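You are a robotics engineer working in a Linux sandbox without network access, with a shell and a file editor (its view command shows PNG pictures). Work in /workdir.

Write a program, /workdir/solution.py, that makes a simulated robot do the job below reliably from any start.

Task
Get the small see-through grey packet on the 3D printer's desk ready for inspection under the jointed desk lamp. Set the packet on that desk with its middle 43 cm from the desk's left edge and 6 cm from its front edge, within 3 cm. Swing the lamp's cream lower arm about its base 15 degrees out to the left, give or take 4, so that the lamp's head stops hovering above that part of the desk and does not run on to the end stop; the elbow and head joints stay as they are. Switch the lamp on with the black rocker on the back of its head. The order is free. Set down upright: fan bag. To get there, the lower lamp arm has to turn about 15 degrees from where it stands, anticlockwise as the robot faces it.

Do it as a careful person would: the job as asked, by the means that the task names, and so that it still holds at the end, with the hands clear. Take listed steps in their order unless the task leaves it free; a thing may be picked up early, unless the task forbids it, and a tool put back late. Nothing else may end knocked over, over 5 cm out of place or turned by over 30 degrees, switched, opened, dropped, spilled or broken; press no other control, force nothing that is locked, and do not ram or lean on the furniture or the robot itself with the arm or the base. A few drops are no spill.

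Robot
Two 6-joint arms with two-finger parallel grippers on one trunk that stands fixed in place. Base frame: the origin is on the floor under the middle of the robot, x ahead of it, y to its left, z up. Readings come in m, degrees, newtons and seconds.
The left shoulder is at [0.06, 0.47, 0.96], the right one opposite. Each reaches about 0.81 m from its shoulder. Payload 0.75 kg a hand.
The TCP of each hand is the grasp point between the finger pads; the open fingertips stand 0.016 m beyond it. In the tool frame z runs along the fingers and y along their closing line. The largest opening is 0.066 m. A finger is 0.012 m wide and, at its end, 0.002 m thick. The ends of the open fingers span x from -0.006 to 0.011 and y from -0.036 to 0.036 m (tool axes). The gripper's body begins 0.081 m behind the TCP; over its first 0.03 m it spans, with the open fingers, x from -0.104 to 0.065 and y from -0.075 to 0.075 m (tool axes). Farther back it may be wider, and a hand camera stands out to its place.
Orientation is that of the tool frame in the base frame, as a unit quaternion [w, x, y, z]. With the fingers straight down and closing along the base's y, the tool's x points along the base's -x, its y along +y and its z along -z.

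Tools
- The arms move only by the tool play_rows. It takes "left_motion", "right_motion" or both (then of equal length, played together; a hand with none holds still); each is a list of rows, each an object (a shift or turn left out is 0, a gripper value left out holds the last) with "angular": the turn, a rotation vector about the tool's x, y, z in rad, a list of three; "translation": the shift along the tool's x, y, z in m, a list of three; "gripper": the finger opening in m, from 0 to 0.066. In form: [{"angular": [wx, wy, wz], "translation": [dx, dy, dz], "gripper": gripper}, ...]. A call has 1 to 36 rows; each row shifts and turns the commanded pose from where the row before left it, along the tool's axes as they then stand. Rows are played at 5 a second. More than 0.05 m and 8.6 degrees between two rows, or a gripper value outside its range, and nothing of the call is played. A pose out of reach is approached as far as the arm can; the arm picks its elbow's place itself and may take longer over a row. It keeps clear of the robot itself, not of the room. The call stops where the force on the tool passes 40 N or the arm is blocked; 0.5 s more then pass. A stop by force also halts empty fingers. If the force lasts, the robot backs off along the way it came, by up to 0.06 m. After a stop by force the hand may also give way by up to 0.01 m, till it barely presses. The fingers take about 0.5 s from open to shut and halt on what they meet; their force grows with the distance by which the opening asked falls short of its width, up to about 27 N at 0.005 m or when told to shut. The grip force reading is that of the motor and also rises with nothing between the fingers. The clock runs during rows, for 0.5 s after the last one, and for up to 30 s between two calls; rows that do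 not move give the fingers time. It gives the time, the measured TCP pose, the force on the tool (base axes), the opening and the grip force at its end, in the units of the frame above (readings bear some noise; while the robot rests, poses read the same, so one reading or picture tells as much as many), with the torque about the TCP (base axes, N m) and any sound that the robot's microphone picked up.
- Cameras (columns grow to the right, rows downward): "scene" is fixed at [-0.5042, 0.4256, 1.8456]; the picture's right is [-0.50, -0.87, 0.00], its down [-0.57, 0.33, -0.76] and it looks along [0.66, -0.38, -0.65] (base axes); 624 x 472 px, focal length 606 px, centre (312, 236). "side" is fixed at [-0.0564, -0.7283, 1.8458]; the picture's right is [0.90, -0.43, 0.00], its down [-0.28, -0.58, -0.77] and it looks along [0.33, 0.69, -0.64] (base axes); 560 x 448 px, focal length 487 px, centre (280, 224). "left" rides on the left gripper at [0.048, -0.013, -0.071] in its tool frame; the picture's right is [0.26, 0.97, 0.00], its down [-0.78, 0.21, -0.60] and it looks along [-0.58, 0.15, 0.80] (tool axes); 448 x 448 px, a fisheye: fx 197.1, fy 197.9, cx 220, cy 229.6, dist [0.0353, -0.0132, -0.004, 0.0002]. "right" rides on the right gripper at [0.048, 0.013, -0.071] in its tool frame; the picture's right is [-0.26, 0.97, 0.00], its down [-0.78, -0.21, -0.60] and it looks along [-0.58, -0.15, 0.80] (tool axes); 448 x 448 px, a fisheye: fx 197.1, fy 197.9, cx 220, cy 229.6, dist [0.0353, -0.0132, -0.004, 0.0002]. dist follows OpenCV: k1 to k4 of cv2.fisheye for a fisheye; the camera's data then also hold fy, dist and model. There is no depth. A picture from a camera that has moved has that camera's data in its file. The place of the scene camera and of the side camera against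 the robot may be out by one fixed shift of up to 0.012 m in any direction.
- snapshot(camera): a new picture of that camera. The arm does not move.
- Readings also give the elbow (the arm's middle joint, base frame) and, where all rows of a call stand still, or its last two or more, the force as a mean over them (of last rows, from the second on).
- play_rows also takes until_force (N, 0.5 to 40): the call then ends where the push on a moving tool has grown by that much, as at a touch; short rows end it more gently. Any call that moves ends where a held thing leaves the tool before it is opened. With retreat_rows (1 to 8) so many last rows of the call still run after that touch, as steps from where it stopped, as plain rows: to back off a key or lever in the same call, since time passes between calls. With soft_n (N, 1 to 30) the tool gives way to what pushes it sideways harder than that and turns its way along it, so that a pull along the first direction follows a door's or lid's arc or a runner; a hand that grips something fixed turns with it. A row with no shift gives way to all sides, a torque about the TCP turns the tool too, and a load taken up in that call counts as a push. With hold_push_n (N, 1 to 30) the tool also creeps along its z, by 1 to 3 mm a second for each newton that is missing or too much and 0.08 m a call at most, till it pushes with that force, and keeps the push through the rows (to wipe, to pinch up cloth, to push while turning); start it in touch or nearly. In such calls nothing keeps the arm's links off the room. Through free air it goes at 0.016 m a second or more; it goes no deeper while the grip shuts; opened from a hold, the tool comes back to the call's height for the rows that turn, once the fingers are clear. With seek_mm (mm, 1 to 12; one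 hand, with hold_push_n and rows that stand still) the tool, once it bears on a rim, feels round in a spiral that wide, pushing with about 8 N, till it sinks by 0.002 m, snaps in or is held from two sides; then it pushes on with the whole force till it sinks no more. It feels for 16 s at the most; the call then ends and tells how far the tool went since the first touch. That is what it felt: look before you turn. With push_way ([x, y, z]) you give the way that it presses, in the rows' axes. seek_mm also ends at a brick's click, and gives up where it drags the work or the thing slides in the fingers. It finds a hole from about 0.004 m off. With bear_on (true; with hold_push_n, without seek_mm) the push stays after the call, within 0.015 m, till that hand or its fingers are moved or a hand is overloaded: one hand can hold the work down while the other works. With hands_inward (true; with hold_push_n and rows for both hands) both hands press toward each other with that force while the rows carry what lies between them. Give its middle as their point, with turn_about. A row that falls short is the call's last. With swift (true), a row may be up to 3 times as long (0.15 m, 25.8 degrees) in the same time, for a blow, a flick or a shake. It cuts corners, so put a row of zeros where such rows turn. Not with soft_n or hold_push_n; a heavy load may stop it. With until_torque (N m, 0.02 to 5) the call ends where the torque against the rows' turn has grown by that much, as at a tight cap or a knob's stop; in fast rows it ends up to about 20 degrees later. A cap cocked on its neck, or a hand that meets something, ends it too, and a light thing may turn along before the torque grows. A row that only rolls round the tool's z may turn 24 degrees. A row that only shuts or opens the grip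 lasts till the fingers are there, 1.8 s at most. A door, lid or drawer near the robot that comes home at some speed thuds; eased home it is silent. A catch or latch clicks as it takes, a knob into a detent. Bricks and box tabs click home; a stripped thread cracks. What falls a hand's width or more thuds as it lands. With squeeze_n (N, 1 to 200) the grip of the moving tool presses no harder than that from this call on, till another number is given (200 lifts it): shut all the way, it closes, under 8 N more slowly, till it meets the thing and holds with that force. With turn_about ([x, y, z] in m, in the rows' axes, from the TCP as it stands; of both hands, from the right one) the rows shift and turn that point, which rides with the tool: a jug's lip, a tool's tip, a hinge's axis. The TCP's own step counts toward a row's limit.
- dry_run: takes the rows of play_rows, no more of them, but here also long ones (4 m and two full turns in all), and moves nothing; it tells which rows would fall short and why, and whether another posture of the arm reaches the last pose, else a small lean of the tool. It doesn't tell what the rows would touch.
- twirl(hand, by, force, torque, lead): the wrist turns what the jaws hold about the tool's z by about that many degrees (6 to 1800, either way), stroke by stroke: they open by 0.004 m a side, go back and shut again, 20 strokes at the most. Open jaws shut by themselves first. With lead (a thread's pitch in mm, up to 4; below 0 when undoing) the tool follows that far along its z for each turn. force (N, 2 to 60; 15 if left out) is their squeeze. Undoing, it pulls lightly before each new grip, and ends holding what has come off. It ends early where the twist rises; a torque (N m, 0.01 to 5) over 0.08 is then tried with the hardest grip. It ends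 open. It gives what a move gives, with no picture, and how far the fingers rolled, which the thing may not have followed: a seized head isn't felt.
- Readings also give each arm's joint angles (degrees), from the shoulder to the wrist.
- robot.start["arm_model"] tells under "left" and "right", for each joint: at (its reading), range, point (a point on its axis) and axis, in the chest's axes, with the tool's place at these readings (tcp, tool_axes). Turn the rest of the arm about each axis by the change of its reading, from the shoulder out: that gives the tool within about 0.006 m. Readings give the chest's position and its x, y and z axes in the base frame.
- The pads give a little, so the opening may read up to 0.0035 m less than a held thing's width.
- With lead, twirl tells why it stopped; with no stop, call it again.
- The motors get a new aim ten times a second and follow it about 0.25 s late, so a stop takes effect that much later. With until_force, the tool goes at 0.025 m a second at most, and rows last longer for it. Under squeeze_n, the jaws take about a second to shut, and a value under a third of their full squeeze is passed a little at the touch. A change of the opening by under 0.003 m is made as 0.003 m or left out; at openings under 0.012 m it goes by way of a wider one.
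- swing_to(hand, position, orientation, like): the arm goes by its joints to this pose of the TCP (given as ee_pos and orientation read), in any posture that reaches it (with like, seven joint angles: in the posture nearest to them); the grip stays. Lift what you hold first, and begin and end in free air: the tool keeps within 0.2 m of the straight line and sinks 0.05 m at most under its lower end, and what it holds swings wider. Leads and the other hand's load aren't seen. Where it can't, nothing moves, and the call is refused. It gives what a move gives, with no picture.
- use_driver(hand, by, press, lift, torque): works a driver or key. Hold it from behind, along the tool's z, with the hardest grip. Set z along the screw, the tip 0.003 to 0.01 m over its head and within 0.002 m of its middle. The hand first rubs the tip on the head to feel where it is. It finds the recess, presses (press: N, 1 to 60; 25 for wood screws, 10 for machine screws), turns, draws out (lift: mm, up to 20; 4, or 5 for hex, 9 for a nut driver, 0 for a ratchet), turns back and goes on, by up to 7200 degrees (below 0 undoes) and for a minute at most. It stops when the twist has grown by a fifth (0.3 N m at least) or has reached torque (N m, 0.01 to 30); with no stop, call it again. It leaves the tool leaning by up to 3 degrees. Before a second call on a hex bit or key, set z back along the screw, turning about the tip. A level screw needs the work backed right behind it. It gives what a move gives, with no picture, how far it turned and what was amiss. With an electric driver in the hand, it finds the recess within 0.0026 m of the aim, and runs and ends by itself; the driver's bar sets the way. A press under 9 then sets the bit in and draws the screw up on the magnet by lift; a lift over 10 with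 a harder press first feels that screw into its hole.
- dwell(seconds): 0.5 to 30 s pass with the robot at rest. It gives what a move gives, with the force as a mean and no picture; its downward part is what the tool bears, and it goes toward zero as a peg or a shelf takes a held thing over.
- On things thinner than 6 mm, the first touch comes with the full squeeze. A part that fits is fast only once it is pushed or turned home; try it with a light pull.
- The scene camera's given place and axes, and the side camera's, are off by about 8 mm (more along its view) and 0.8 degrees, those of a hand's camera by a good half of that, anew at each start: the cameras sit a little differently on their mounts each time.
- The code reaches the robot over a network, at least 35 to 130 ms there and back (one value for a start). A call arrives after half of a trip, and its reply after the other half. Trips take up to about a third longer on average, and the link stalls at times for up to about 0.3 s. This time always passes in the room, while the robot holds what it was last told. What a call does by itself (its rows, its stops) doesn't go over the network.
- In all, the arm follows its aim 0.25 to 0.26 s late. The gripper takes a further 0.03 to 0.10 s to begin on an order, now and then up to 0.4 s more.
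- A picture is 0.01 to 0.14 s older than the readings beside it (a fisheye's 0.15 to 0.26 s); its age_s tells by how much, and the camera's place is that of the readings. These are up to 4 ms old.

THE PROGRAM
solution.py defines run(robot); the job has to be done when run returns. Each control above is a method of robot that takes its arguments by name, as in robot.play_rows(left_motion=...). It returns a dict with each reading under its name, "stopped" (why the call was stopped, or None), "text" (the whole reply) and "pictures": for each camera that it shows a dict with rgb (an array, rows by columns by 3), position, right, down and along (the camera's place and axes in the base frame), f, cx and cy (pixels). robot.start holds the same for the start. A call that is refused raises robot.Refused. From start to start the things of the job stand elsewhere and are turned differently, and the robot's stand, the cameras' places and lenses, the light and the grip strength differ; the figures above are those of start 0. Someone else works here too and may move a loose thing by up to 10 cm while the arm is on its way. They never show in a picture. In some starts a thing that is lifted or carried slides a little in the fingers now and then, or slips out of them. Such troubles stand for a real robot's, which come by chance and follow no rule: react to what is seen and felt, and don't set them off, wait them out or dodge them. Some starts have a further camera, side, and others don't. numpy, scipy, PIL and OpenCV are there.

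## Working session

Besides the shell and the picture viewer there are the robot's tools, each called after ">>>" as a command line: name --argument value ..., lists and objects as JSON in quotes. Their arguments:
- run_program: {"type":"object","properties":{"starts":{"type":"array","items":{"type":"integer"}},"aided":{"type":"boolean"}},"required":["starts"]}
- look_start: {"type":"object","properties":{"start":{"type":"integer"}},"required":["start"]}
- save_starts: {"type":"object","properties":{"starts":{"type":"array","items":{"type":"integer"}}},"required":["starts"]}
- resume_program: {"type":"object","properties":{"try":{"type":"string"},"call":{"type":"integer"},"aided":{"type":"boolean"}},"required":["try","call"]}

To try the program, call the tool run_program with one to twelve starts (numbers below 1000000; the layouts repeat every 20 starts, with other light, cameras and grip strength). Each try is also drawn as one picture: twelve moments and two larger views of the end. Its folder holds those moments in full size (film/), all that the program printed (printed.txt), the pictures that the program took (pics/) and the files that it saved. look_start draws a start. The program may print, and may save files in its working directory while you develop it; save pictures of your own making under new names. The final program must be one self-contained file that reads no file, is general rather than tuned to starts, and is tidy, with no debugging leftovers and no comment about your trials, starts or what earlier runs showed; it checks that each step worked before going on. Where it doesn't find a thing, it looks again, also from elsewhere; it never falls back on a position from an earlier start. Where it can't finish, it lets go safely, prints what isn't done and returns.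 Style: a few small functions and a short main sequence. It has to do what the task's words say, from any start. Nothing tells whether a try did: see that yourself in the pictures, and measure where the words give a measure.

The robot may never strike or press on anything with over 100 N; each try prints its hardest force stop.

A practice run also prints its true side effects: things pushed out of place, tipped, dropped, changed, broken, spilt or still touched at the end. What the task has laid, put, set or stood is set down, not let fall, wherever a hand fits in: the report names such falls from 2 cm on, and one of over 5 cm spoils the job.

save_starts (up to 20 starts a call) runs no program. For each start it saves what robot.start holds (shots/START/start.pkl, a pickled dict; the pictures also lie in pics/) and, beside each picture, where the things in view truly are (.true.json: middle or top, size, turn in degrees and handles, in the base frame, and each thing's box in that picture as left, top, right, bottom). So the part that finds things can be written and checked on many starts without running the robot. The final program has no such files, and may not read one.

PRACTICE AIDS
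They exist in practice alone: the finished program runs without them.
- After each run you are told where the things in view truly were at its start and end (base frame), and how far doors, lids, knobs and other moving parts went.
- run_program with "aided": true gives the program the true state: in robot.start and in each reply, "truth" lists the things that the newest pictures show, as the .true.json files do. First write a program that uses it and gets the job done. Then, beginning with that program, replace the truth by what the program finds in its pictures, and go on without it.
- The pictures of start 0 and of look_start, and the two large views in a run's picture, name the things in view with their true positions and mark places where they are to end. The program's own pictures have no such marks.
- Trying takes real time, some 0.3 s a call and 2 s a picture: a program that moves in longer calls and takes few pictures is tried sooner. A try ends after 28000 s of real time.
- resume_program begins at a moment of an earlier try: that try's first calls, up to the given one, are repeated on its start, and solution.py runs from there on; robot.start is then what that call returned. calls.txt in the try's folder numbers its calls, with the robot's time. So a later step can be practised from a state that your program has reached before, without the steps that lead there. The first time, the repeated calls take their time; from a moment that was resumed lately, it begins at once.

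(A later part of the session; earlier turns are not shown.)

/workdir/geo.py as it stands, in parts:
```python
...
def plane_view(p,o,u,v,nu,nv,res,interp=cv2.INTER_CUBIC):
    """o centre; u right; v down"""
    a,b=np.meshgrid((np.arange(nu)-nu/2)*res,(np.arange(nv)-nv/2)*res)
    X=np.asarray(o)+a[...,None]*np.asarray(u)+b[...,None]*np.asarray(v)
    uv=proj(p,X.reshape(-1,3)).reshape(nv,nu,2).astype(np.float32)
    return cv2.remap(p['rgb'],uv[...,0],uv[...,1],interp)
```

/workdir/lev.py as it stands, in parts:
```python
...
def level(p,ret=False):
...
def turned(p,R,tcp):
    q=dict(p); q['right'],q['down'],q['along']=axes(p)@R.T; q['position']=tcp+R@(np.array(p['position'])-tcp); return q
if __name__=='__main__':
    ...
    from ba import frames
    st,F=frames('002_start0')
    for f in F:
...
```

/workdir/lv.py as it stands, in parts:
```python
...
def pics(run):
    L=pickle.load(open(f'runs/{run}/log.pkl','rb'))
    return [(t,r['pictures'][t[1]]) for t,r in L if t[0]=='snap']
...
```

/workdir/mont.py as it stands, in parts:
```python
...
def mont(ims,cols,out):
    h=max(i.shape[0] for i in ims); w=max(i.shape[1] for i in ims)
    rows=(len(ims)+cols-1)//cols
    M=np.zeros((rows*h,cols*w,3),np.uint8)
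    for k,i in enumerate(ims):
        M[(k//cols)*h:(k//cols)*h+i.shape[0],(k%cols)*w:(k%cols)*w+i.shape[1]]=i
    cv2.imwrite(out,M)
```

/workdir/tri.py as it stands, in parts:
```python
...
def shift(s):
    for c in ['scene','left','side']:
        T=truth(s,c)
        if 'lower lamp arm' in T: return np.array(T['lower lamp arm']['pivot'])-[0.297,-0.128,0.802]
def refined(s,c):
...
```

View /workdir/view/a.png

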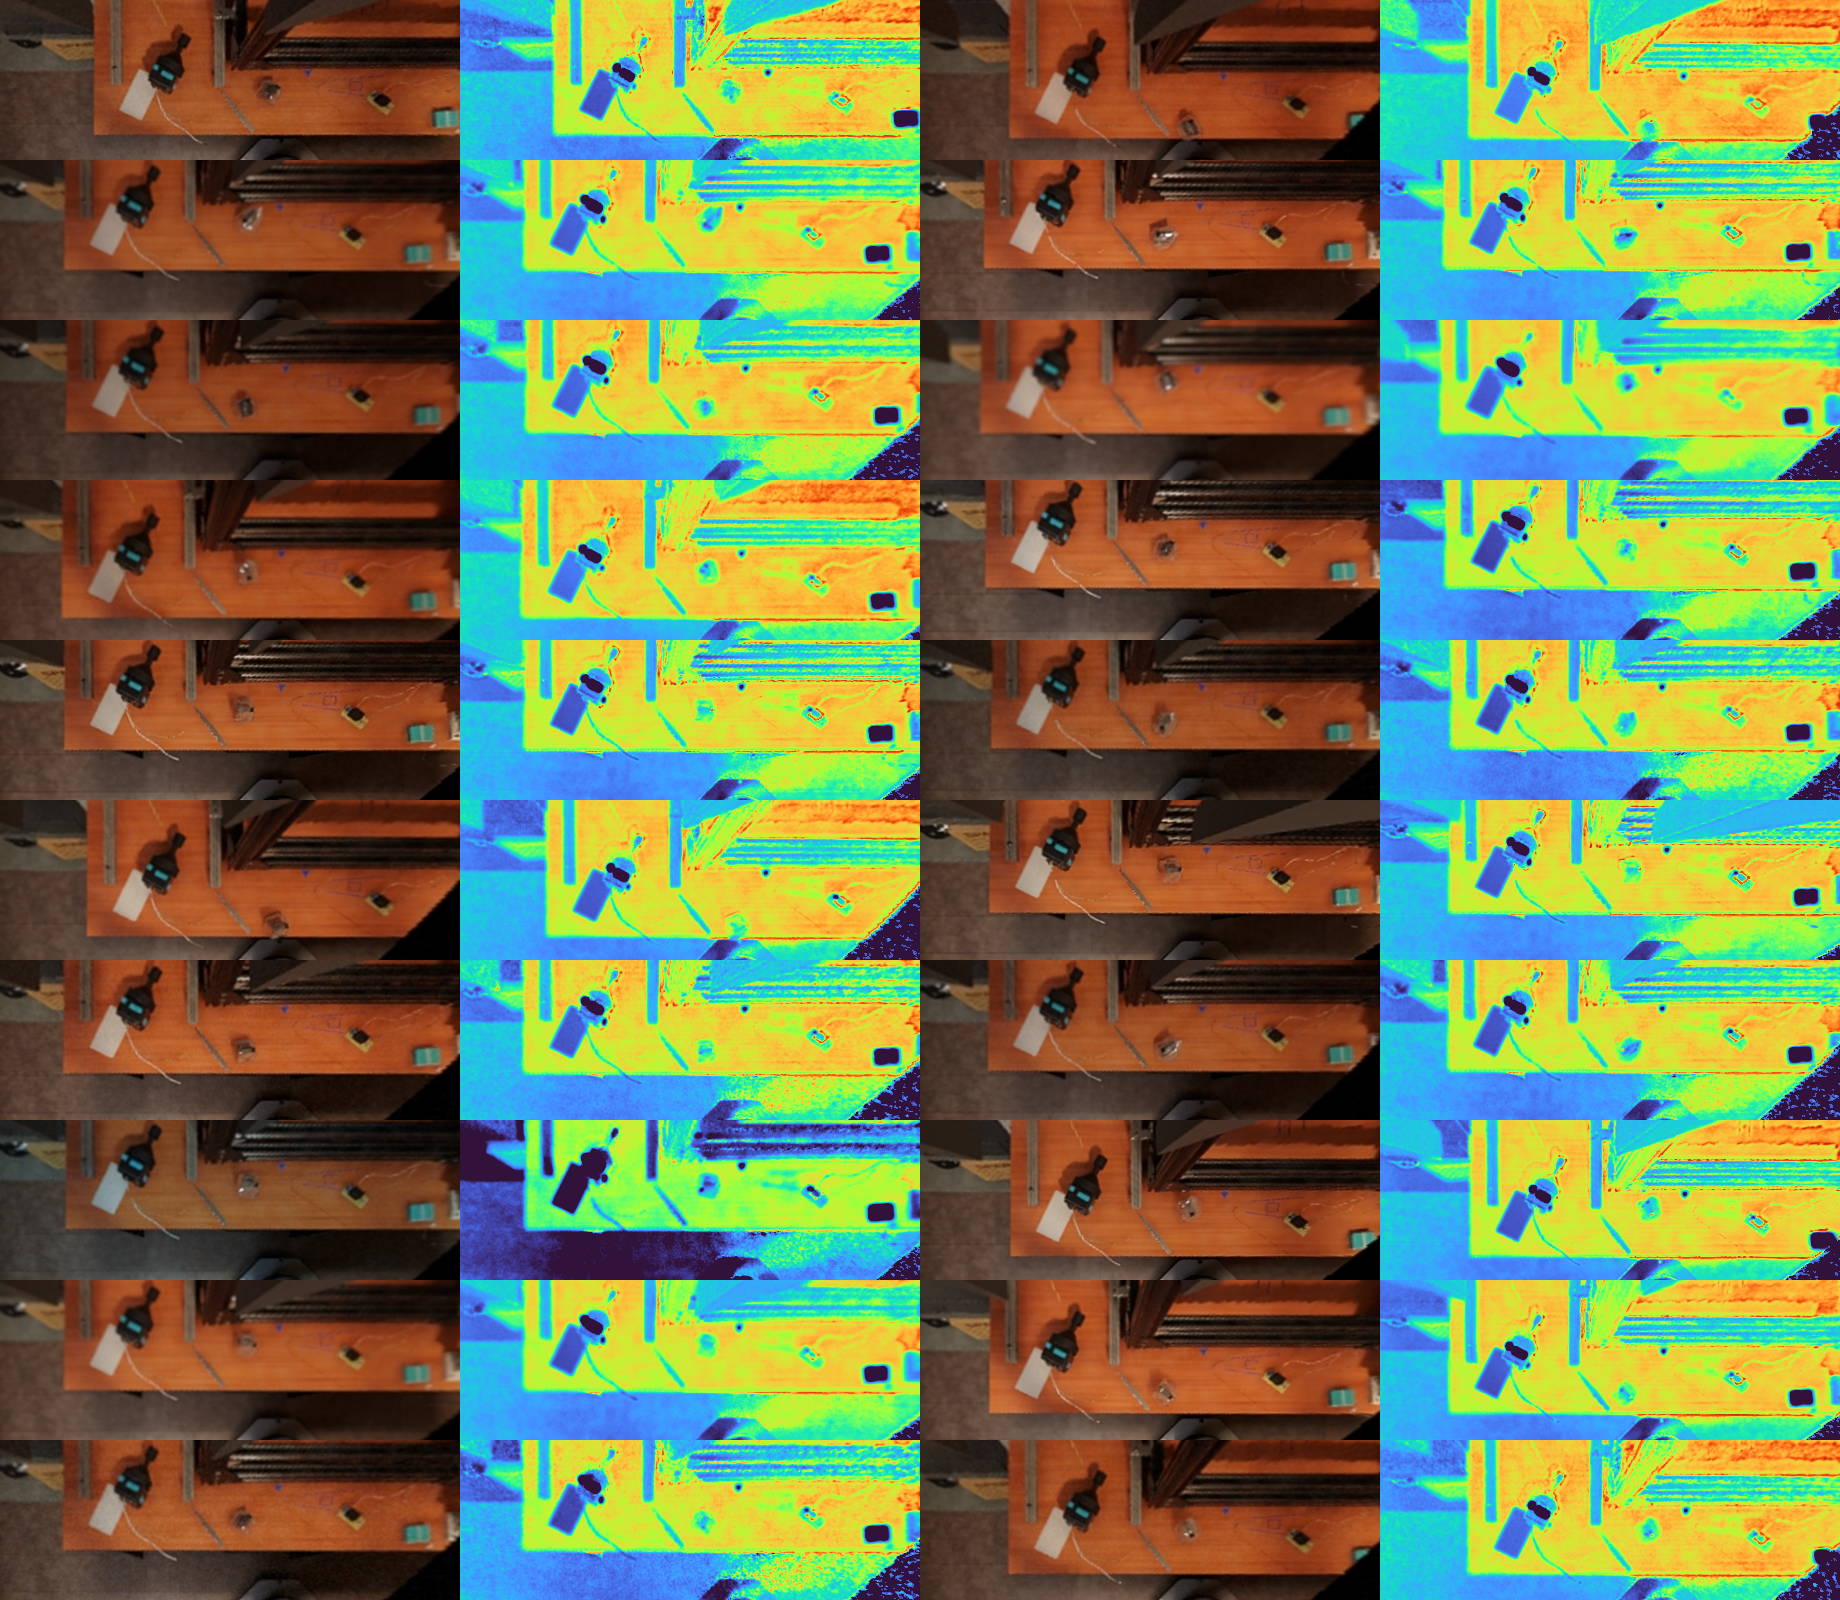

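```bash
cd /workdir; cat > t2.py <<'E'
from lev import *; from lv import *
P=pics('003_start0'); P2=pics('002_start0')
def lv(p): return turned(p,level(p),np.array(p['position']))
ims=[]
for p in [P2[3][1],P2[6][1],P[12][1],P[9][1],P[13][1],P2[14][1]]:
    q=lv(p); print(q['position'])
    im=gam(plane_view(q,(0.39,0.15,0.85),(0,-1,0),(0,0,-1),900,400,0.0007)).copy()
    for z in (0.75,0.8,0.85,0.9): 
        r=int(200-(z-0.85)/0.0007); cv2.line(im,(0,r),(900,r),(0,255,0),1); cv2.putText(im,str(z),(0,r),0,0.4,(0,255,0))
    for y in (0.4,0.3,0.2,0.1,0,-0.1):
        c=int(450-(y-0.15)/0.0007); cv2.line(im,(c,0),(c,20),(0,255,0),1); cv2.putText(im,str(y),(c,30),0,0.4,(0,255,0))
    ims.append(im)
mont(ims,2,'view/a.png')
E
python3 t2.py
```

```text
[0.172  0.289  1.1183]
[0.1993 0.3125 0.9267]
[0.1721 0.1836 0.865 ]
[0.2348 0.1966 0.8154]
[0.1247 0.2871 1.0799]
[ 0.0729 -0.2801  0.9802]
```

View /workdir/view/a.png

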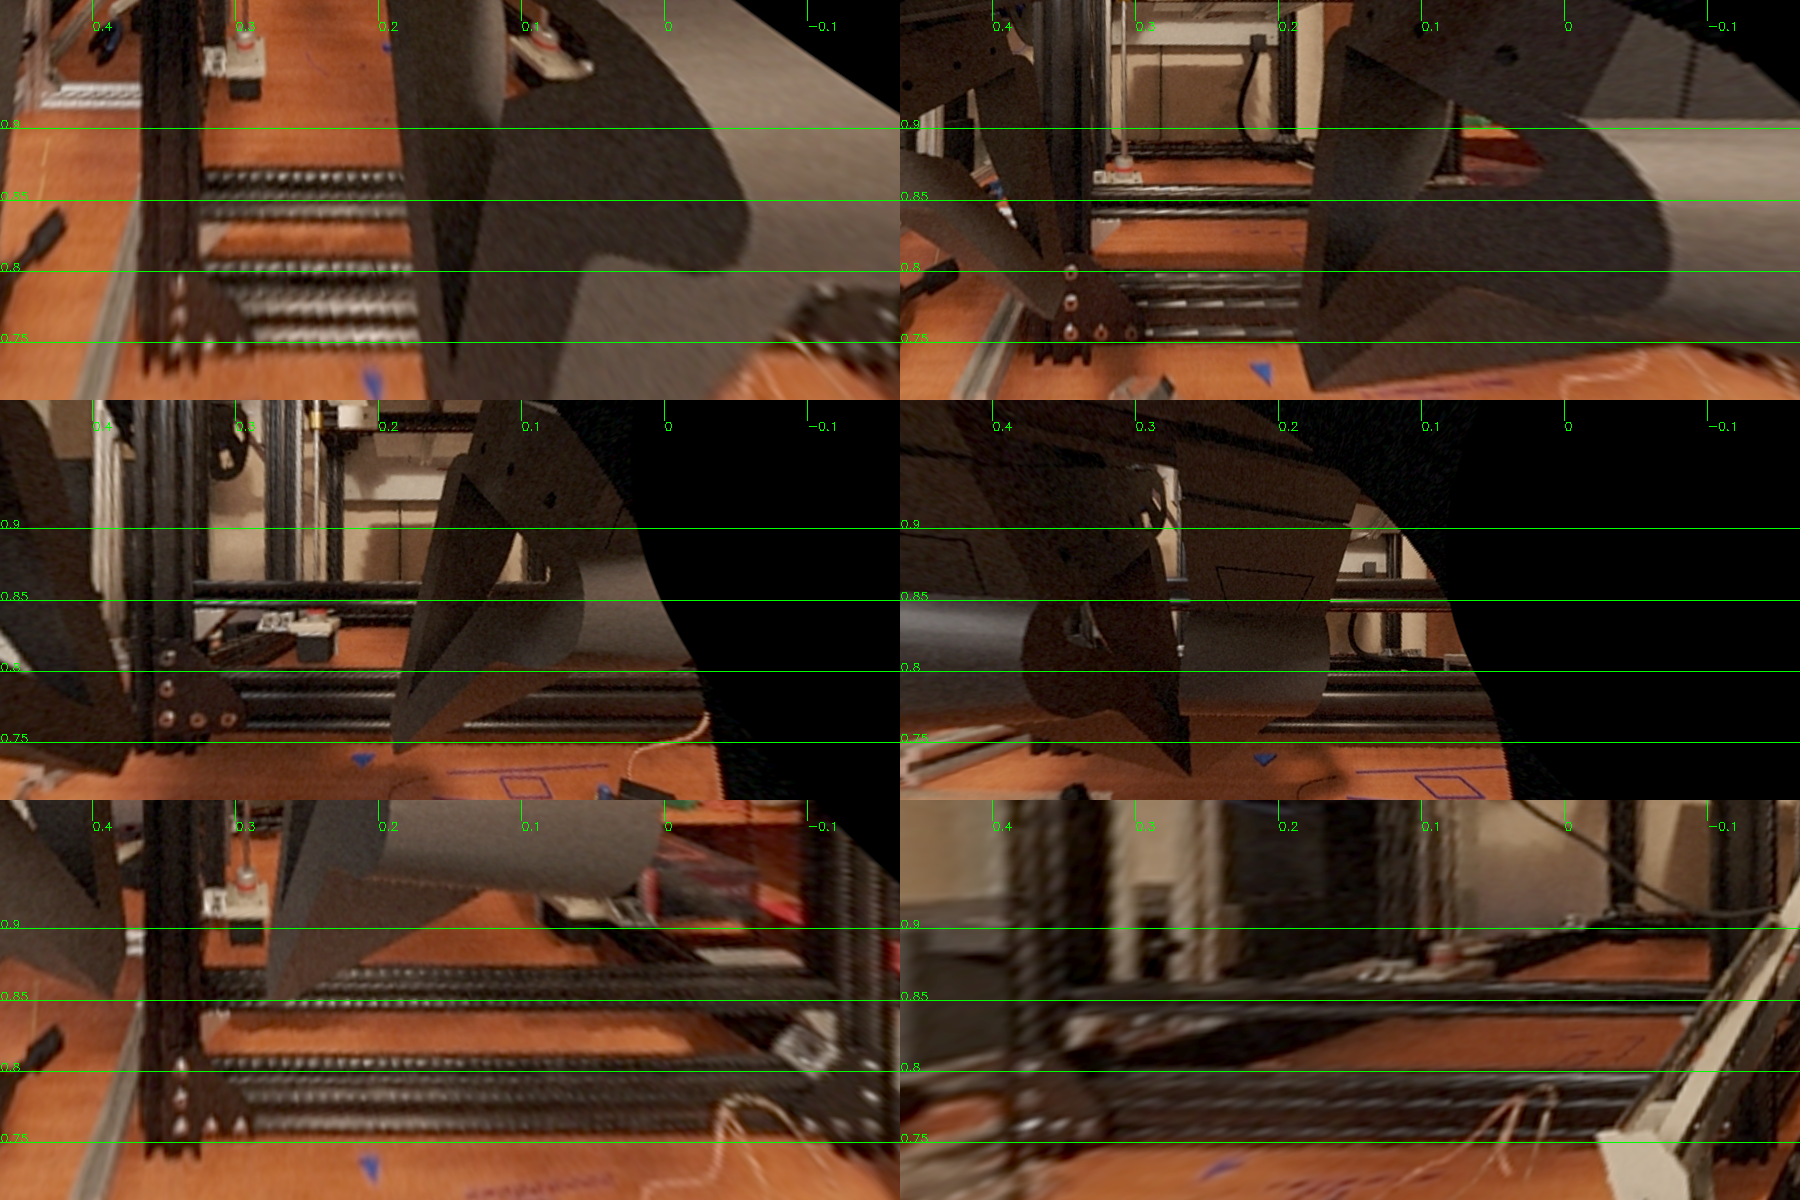

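```bash
cd /workdir; cat > t3.py <<'E'
from lev import *; from lv import *
P=pics('003_start0'); P2=pics('002_start0')
def lv(p): return turned(p,level(p),np.array(p['position']))
ims=[]
for p,a in [(P2[13][1],29),(P2[14][1],29),(P2[15][1],29),(P[28][1],29),(P[29][1],29),(P[30][1],29),(P[39][1],13.2),(P[38][1],13.2),(P[37][1],13.2)]:
    q=lv(p); print(q['position']); a=np.radians(a); u=np.array([0,-np.sin(a),np.cos(a)]); w=np.array([0,-np.cos(a),-np.sin(a)])
    im=gam(plane_view(q,np.array([0.297,-0.128,0.802])+0.16*u,w,-u,200,900,0.0005)).copy()
    for r in range(0,36,5):
        y=int(450-(r/100-0.16)/0.0005); cv2.line(im,(97,y),(103,y),(0,255,0),1); cv2.putText(im,str(r),(0,y),0,0.4,(0,255,0))
    ims.append(im)
mont(ims,9,'view/a.png')
E
python3 t3.py
```

```text
[ 0.1    -0.3791  1.0672]
[ 0.0729 -0.2801  0.9802]
[ 0.1221 -0.2572  0.9632]
[ 0.0727 -0.2429  1.0367]
[ 0.1574 -0.2274  1.0113]
[ 0.213  -0.22    0.9907]
[ 0.0721 -0.2412  1.0328]
[ 0.1204 -0.1748  1.0322]
[ 0.2138 -0.1683  1.0062]
```

View /workdir/view/a.png

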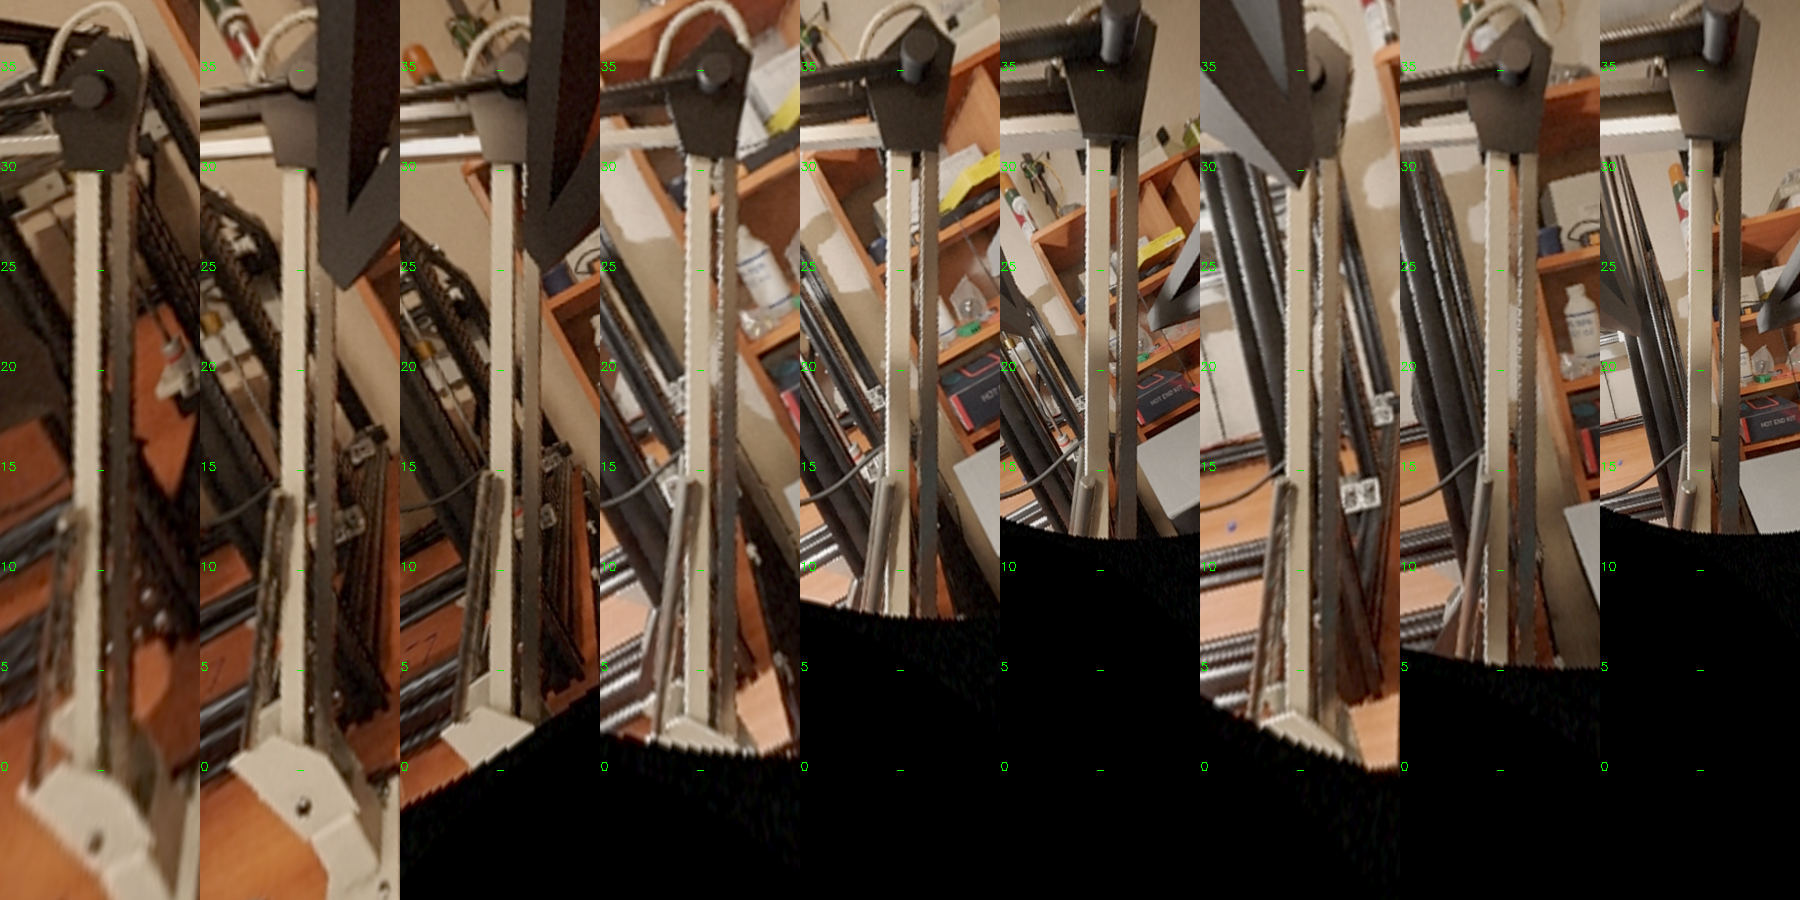

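```bash
cd /workdir; cat > t4.py <<'E'
from lev import *; from lv import *
P=pics('003_start0'); P2=pics('002_start0')
def lv(p): return turned(p,level(p),np.array(p['position']))
ims=[]
Q=[lv(p) for p in [P2[9][1],P2[10][1],P[15][1],P[25][1]]]
for e in (30,40):
  for q in Q:
    print(q['position']); a=np.radians(e); u=np.array([np.sin(a),0,np.cos(a)])
    im=gam(plane_view(q,np.array([0.197,0.098,1.266]),(0,-1,0),-u,440,440,0.0002)).copy()
    cv2.circle(im,(220,220),2,(0,255,0))
    for k in range(0,440,50): cv2.line(im,(k,0),(k,8),(0,255,0)); cv2.line(im,(0,k),(8,k),(0,255,0))
    ims.append(im)
for s,c,ctr in [(2,'scene',0),(14,'scene',0),(5,'scene',0),(7,'scene',0)]:
    from tri import refined,shift
    q=refined(s,c); im=gam(plane_view(q,np.array([0.23,0.098,1.24])+shift(s),(1,0,0),(0,0,-1),440,440,0.0005)).copy(); ims.append(im)
mont(ims,4,'view/a.png')
E
python3 t4.py
```

```text
[0.0199 0.1818 1.2809]
[0.0419 0.1126 1.2707]
[0.0241 0.0831 1.2944]
[0.0528 0.0832 1.2816]
[0.0199 0.1818 1.2809]
[0.0419 0.1126 1.2707]
[0.0241 0.0831 1.2944]
[0.0528 0.0832 1.2816]
```

View /workdir/view/a.png

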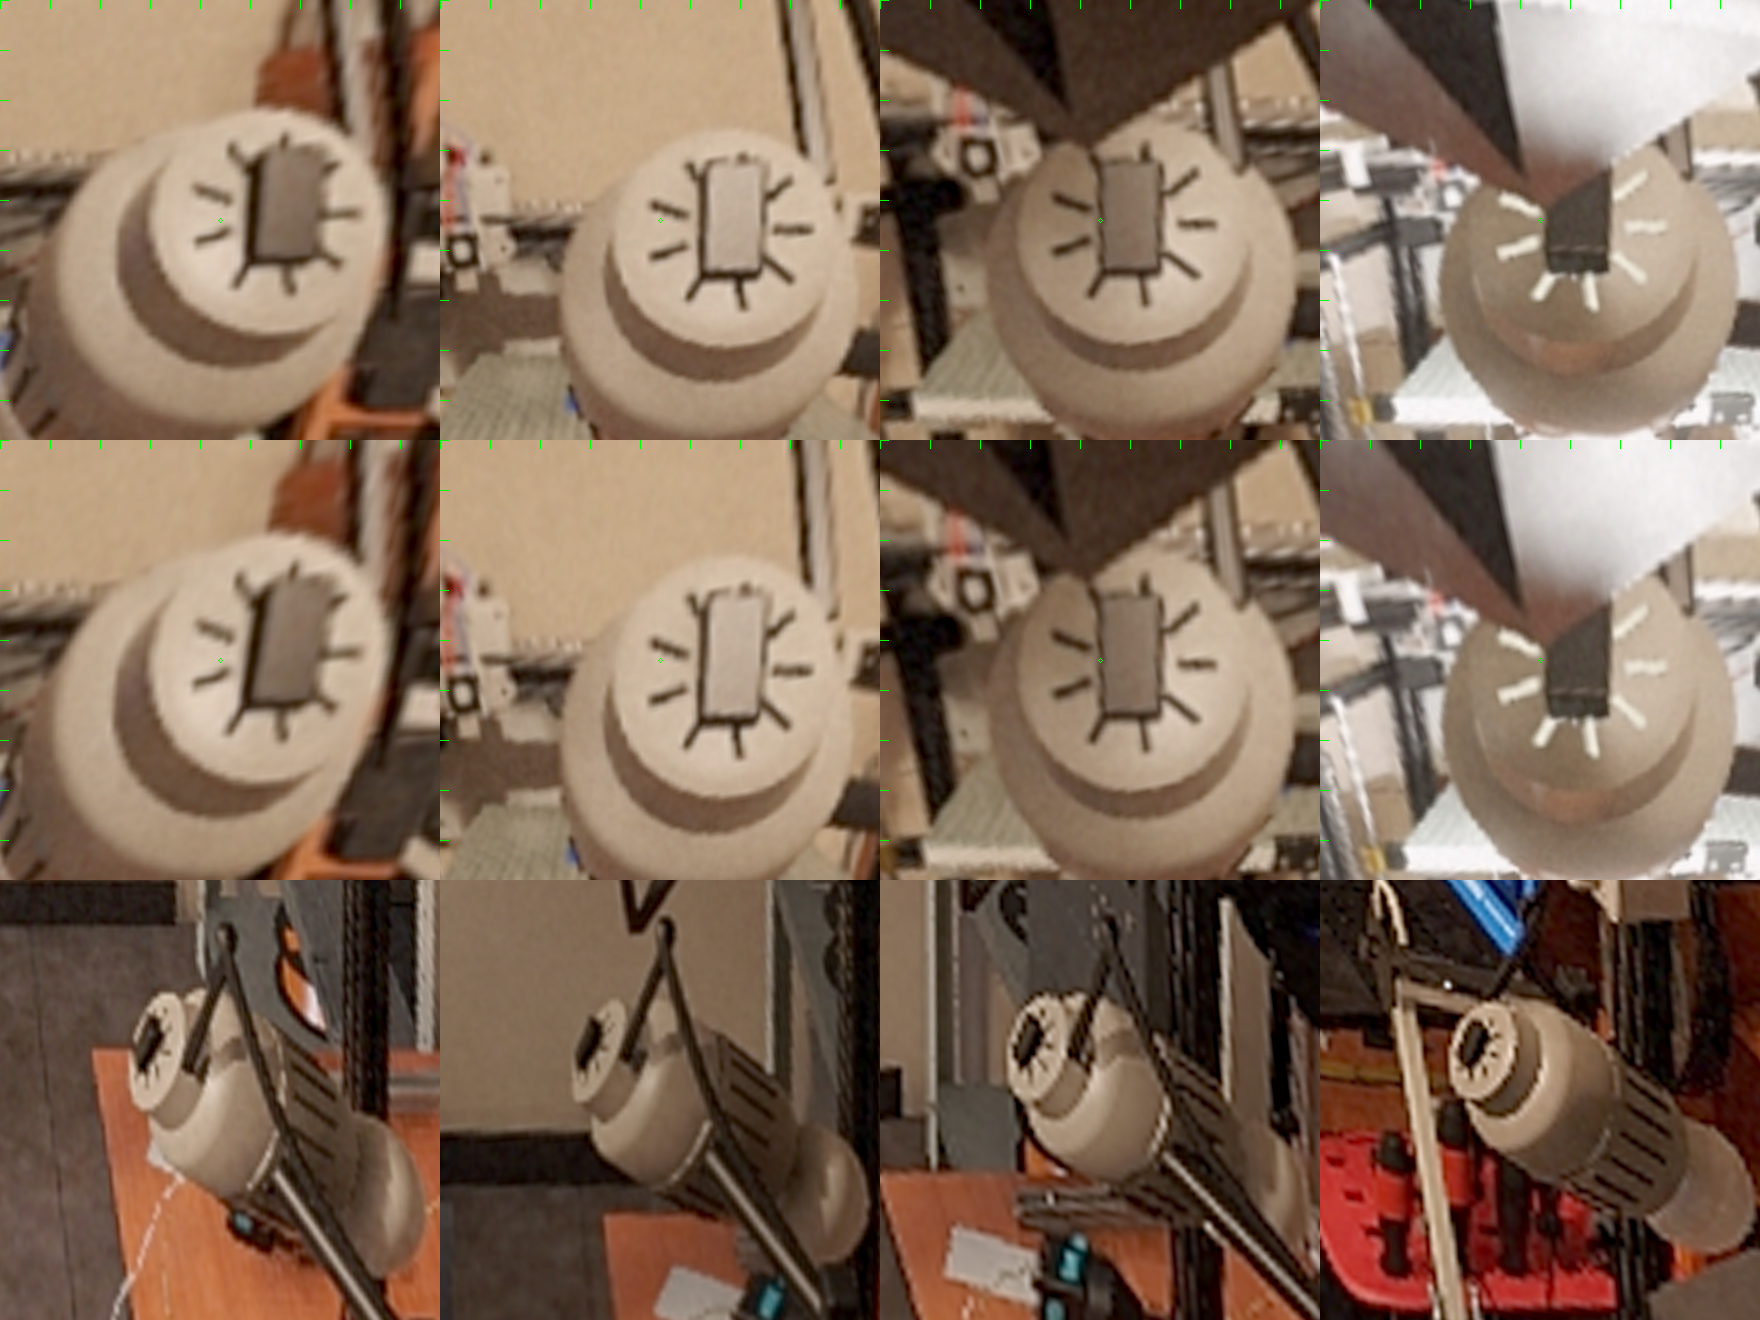

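```bash
cd /workdir && ls -la && cat exlib.py && cat ex2.py && cat lev.py && cat geo.py
```

```text
total 32180
drwxr-xr-x  7 agent agent     4096 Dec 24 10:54 .
drwxr-xr-x 22 root  root      4096 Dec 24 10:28 ..
-rw-r--r--  1 agent agent 20787799 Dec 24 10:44 ba.pkl
-rw-r--r--  1 agent agent     2112 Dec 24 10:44 ba.py
-rw-r--r--  1 agent agent     3248 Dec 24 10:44 ba2.py
-rw-r--r--  1 agent agent      982 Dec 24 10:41 ex1.py
-rw-r--r--  1 agent agent     2807 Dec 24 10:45 ex2.py
-rw-r--r--  1 agent agent     2366 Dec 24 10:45 exlib.py
-rw-r--r--  1 agent agent     1574 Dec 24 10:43 geo.py
-rw-r--r--  1 agent agent     1186 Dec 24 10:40 kin.py
-rw-r--r--  1 agent agent     2243 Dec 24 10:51 lev.py
-rw-r--r--  1 agent agent      643 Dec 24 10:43 lv.py
-rw-r--r--  1 agent agent      329 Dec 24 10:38 mont.py
drwxr-xr-x  2 agent agent     4096 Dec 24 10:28 pics
-rw-r--r--  1 agent agent     1104 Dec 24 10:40 plan.py
drwxr-xr-x  4 agent agent     4096 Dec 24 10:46 runs
drwxr-xr-x 22 agent agent     4096 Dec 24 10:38 shots
-rw-r--r--  1 agent agent     5173 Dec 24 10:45 solution.py
drwxr-xr-x  3 agent agent     4096 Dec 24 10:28 start0
-rw-r--r--  1 agent agent 12053071 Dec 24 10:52 startlev.pkl
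-rw-r--r--  1 agent agent      907 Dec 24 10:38 summ.py
-rw-r--r--  1 agent agent     1028 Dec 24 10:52 t1.py
-rw-r--r--  1 agent agent      691 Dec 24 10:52 t2.py
-rw-r--r--  1 agent agent      714 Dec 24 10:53 t3.py
-rw-r--r--  1 agent agent      836 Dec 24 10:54 t4.py
-rw-r--r--  1 agent agent     1167 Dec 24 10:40 tri.py
drwxr-xr-x  2 agent agent     4096 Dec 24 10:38 view
import numpy as np, pickle
from scipy.spatial.transform import Rotation as Rot
np.set_printoptions(precision=4,suppress=True,linewidth=170)
def aim(az,tilt,roll=0):
    D=np.diag([-1.,1,-1])
    return (Rot.from_euler('z',az,degrees=True)*Rot.from_euler('y',-tilt,degrees=True)).as_matrix()@D@Rot.from_euler('z',roll,degrees=True).as_matrix()
LOG=[]
def keep(tag,r):
    LOG.append((tag,r))
def dump():
    pickle.dump(LOG,open('log.pkl','wb'))
class Hand:
    def __init__(s,robot,name):
        s.robot=robot; s.name=name; s.r=robot.start; s.cp,s.cR=s.pose()
    def pose(s):
        q=s.r[s.name+'_orientation']
        return np.array(s.r[s.name+'_ee_pos']),Rot.from_quat(q,scalar_first=True).as_matrix()
    def rows(s,p0,R0,p,R,step,turn=8):
        w=Rot.from_matrix(R0.T@R).as_rotvec()
        n=int(max(1,np.ceil(np.linalg.norm(p-p0)/step),np.ceil(np.degrees(np.linalg.norm(w))/turn)))
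        return [{'angular':(w/n).tolist(),'translation':((R0@Rot.from_rotvec(w*k/n).as_matrix()).T@(p-p0)/n).tolist()} for k in range(n)]
    def go(s,p,R=None,grip=None,step=0.03,base='cmd',tag='',still=2,**kw):
        p0,R0=s.pose() if base=='meas' else (s.cp,s.cR)
        p=np.array(p,float); R=R0 if R is None else R
        rows=s.rows(p0,R0,p,R,step)
        rows+=[{'translation':[0,0,0]} for _ in range(still)]
        if grip is not None:
            for r in rows: r['gripper']=grip
        for i in range(0,len(rows),36):
            s.r=s.robot.play_rows(**{s.name+'_motion':rows[i:i+36]},**kw)
        s.cp,s.cR=p,R
        pm,Rm=s.pose()
        print(s.name,tag,'to',p,'err',(pm-p)*1000,'rot',np.degrees(Rot.from_matrix(Rm@R.T).as_rotvec()).round(1),'q',s.r[s.name+'_joint angles'],'F',s.r[s.name+'_contact_force'],'w',s.r[s.name+'_gripper_width'],s.r['stopped'],'t',s.r['time'],s.r[s.name+'_finger_force'],[l for l in s.r['text'].split('\n') if not l.startswith(('left','right','chest','time'))])
        keep(('move',s.name,tag),s.r)
        return s.r
    def snap(s,tag='',cam=None):
        r=s.robot.snapshot(camera=cam or s.name); keep(('snap',cam or s.name,tag),r); upd(r); return r['pictures'][cam or s.name]

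TR={}
def upd(r):
    for t in r.get('truth') or []: TR[t['name']]=t
def tell(r,*names):
    upd(r)
    for n in names:
        t=TR.get(n,{}); print('   truth',n,{k:t[k] for k in ('centre','now','tilt','yaw','foot_top_z') if k in t})
LAMP=('lower lamp arm','upper lamp arm','desk lamp head','desk lamp switch')
def run(robot):
    keep(('start','',''),robot.start); upd(robot.start)
    L=Hand(robot,'left'); R=Hand(robot,'right')
    try:
        c=np.array(TR['fan bag']['centre']); piv=np.array(TR['lower lamp arm']['pivot']); goal=piv+[0.013,0.348,0]; goal[2]=c[2]
        L.go((0.22,0.44,1.08),aim(0,0)); L.snap('a')
        A=aim(10,40); z=A[:,2]
        L.go((0.24,0.32,0.95),aim(10,20)); L.snap('b')
        for d in (0.10,0.05,0.0):
            L.go(c-d*z,A,tag=f'pre{d}',step=0.02); L.snap(f'pre{d}'); tell(L.r,'fan bag')
        L.snap('grasp','scene'); L.snap('grasp','side')
        L.go(c,A,grip=0.0,squeeze_n=8,tag='shut'); L.snap('shut'); tell(L.r,'fan bag')
        up=np.array([0,0,0.02])
        L.go(c+up,A,step=0.01,tag='lift'); L.snap('lift'); tell(L.r,'fan bag')
        L.go(goal+up,A,step=0.015,tag='carry'); L.snap('carry'); tell(L.r,'fan bag')
        L.go(goal,A,step=0.005,tag='down'); L.snap('down'); tell(L.r,'fan bag')
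        L.go(goal,A,grip=0.066,tag='open'); L.snap('open'); tell(L.r,'fan bag')
        L.go(goal-0.1*z,A,tag='back',step=0.02); L.snap('back'); tell(L.r,'fan bag')
        L.go((0.2,0.3,1.05),aim(0,30),grip=0.0); L.snap('c')
        L.go((0.13,0.25,1.25),aim(-10,60)); L.snap('d')
        sw=np.array(TR['desk lamp switch']['centre']); A=aim(0,65); z=A[:,2]; x=A[:,0]
        t=sw+0.006*np.array([0.5,0,0.866])-0.016*z
        for d in (0.08,0.05,0.03,0.015,0.008,0.004,0,-0.003,-0.006,-0.009):
            L.go(t-d*z,A,tag=f'sw{d}',step=0.02); L.snap(f'sw{d}'); tell(L.r,*LAMP)
            if TR['desk lamp switch']['now']>0: break
        L.go(t-0.05*z,A,tag='off',step=0.02); L.snap('off'); tell(L.r,*LAMP)
        L.snap('on','scene')
        L.go((0.12,0.40,1.25),aim(-20,50)); L.snap('e')
        R.go((0.22,-0.45,1.12),aim(0,0))
        def at(a,r=0.23): 
            a=np.radians(a); return piv+r*np.array([0,-np.sin(a),np.cos(a)])
        def ori(a): return Rot.from_euler('x',a,degrees=True).as_matrix()@aim(0,70)
        a0=29
        R.go(at(a0)-0.15*ori(a0)[:,2],ori(a0),tag='look'); R.snap('look')
        R.go(at(a0)-0.06*ori(a0)[:,2],ori(a0),tag='near'); R.snap('near')
        R.go(at(a0),ori(a0),tag='at',step=0.015); R.snap('at'); tell(R.r,*LAMP)
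        R.go(at(a0),ori(a0),grip=0,squeeze_n=15,tag='shut'); R.snap('shut'); tell(R.r,*LAMP)
        for a in (26,23,20,17,14):
            R.go(at(a),ori(a),step=0.005,tag=f'a{a}'); R.snap(f'a{a}'); tell(R.r,*LAMP)
        R.go(at(a),ori(a),grip=0.066,tag='open'); R.snap('open'); tell(R.r,*LAMP)
        R.go(at(a)-0.1*ori(a)[:,2],ori(a),step=0.02); R.snap('back')
        R.go(at(a0)-0.15*ori(a0)[:,2],ori(a0),tag='look'); R.snap('look'); tell(R.r,*LAMP)
        L.snap('end'); L.snap('end','scene')
    finally: dump()
from geo import *
from scipy.spatial.transform import Rotation as Rot
LSD=cv2.createLineSegmentDetector()
def segs(p,up=2):
    g=cv2.cvtColor(p['rgb'],cv2.COLOR_RGB2GRAY)
    g=(255*(g/255.)**0.6).astype(np.uint8)
    g=cv2.resize(g,None,fx=up,fy=up,interpolation=cv2.INTER_CUBIC)
    s=(LSD.detect(g)[0].reshape(-1,2,2)+0.5)/up-0.5
    L=np.linalg.norm(s[:,0]-s[:,1],axis=1)
    r=np.linalg.norm(s-[p['cx'],p['cy']],axis=2).max(1)
    k=(L>10)&(r<212)&(s[:,:,1].max(1)<395)
    return s[k],L[k]
def level(p,ret=False):
    s,L=segs(p)
    a,b=rays(p,s[:,0]),rays(p,s[:,1]); n=np.cross(a,b); n/=np.linalg.norm(n,axis=1)[:,None]
    g=np.radians(np.arange(-9,9.1,1.0)); W=np.stack(np.meshgrid(g,g,g),-1).reshape(-1,3)
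    Rs=Rot.from_rotvec(W).as_matrix()
    e=np.abs(np.einsum('kij,nj->kni',Rs,n)).min(2)
    sc=(np.exp(-(e/0.018)**2)*L).sum(1)
    R=Rs[sc.argmax()]
    for it in range(10):
        m=n@R.T; ax=np.abs(m).argmin(1); e=m[np.arange(len(m)),ax]
        sig=np.hypot(0.003,0.3/L)
        w=1/sig**2/(1+(e/sig/2)**2)**2
        J=np.cross(m,np.eye(3)[ax])
        H=(J*w[:,None]).T@J
        R=Rot.from_rotvec(-np.linalg.solve(H,(J*(w*e)[:,None]).sum(0))).as_matrix()@R
    if ret: return R,s,ax,np.abs(e)<2*sig,np.degrees(np.sqrt(np.diag(np.linalg.inv(H)))),sc
    return R
def turned(p,R,tcp):
    q=dict(p); q['right'],q['down'],q['along']=axes(p)@R.T; q['position']=tcp+R@(np.array(p['position'])-tcp); return q
if __name__=='__main__':
    np.set_printoptions(precision=2,suppress=True,linewidth=170)
    from tri import onz
    import time
    for s in range(20):
        d=load(s); p=d['pictures']['left']; T=truth(s,'left'); t0=time.time()
        R,sg,ax,inl,sd,sc=level(p,True); q=turned(p,R,np.array(d['left_ee_pos']))
        t=T['fan bag']; b=t['box']; uv=np.array([(b[0]+b[2])/2,(b[1]+b[3])/2])+0
        print(s,np.degrees(Rot.from_matrix(R).as_rotvec()),'sd',sd,len(sg),inl.sum(),'raw',(onz(p,uv,0.773)[0]-t['centre'])[:2]*1000,'lev',(onz(q,uv,0.773)[0]-t['centre'])[:2]*1000,'%.2f'%(time.time()-t0))
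    from ba import frames
    st,F=frames('002_start0')
    for f in F:
        R,sg,ax,inl,sd,sc=level(f['p'],True); print(f['cam'],f['tag'],np.degrees(Rot.from_matrix(R).as_rotvec()),'sd',sd,len(sg),inl.sum())
import numpy as np, cv2, pickle, json, glob
def axes(p): return np.array([p['right'],p['down'],p['along']],float)
def proj(p,X):
    X=np.atleast_2d(np.asarray(X,float)); c=(X-np.asarray(p['position']))@axes(p).T
    if p.get('model')=='fisheye':
        r=np.hypot(c[:,0],c[:,1]); th=np.arctan2(r,c[:,2]); k=p['dist']
        td=th*(1+k[0]*th**2+k[1]*th**4+k[2]*th**6+k[3]*th**8)
        s=td/np.maximum(r,1e-9)
        return np.c_[p['cx']+p['f']*s*c[:,0],p['cy']+p['fy']*s*c[:,1]]
    return np.c_[p['cx']+p['f']*c[:,0]/c[:,2],p['cy']+p['f']*c[:,1]/c[:,2]]
def rays(p,uv):
    uv=np.atleast_2d(np.asarray(uv,float))
    x=(uv[:,0]-p['cx'])/p['f']; y=(uv[:,1]-p['cy'])/p.get('fy',p['f'])
    if p.get('model')=='fisheye':
        td=np.hypot(x,y); th=td.copy(); k=p['dist']
        for _ in range(8): th=td/(1+k[0]*th**2+k[1]*th**4+k[2]*th**6+k[3]*th**8)
        s=np.sin(th)/np.maximum(td,1e-9); c=np.c_[x*s,y*s,np.cos(th)]
    else:
        c=np.c_[x,y,np.ones_like(x)]; c/=np.linalg.norm(c,axis=1)[:,None]
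    return c@axes(p)
def load(s): return pickle.load(open(f'shots/{s}/start.pkl','rb'))
def truth(s,c):
    return {t['name']:t for t in json.load(open(f'shots/{s}/pics/000_{c}.true.json'))['things']}
def plane_view(p,o,u,v,nu,nv,res,interp=cv2.INTER_CUBIC):
    """o centre; u right; v down"""
    a,b=np.meshgrid((np.arange(nu)-nu/2)*res,(np.arange(nv)-nv/2)*res)
    X=np.asarray(o)+a[...,None]*np.asarray(u)+b[...,None]*np.asarray(v)
    uv=proj(p,X.reshape(-1,3)).reshape(nv,nu,2).astype(np.float32)
    return cv2.remap(p['rgb'],uv[...,0],uv[...,1],interp)
```

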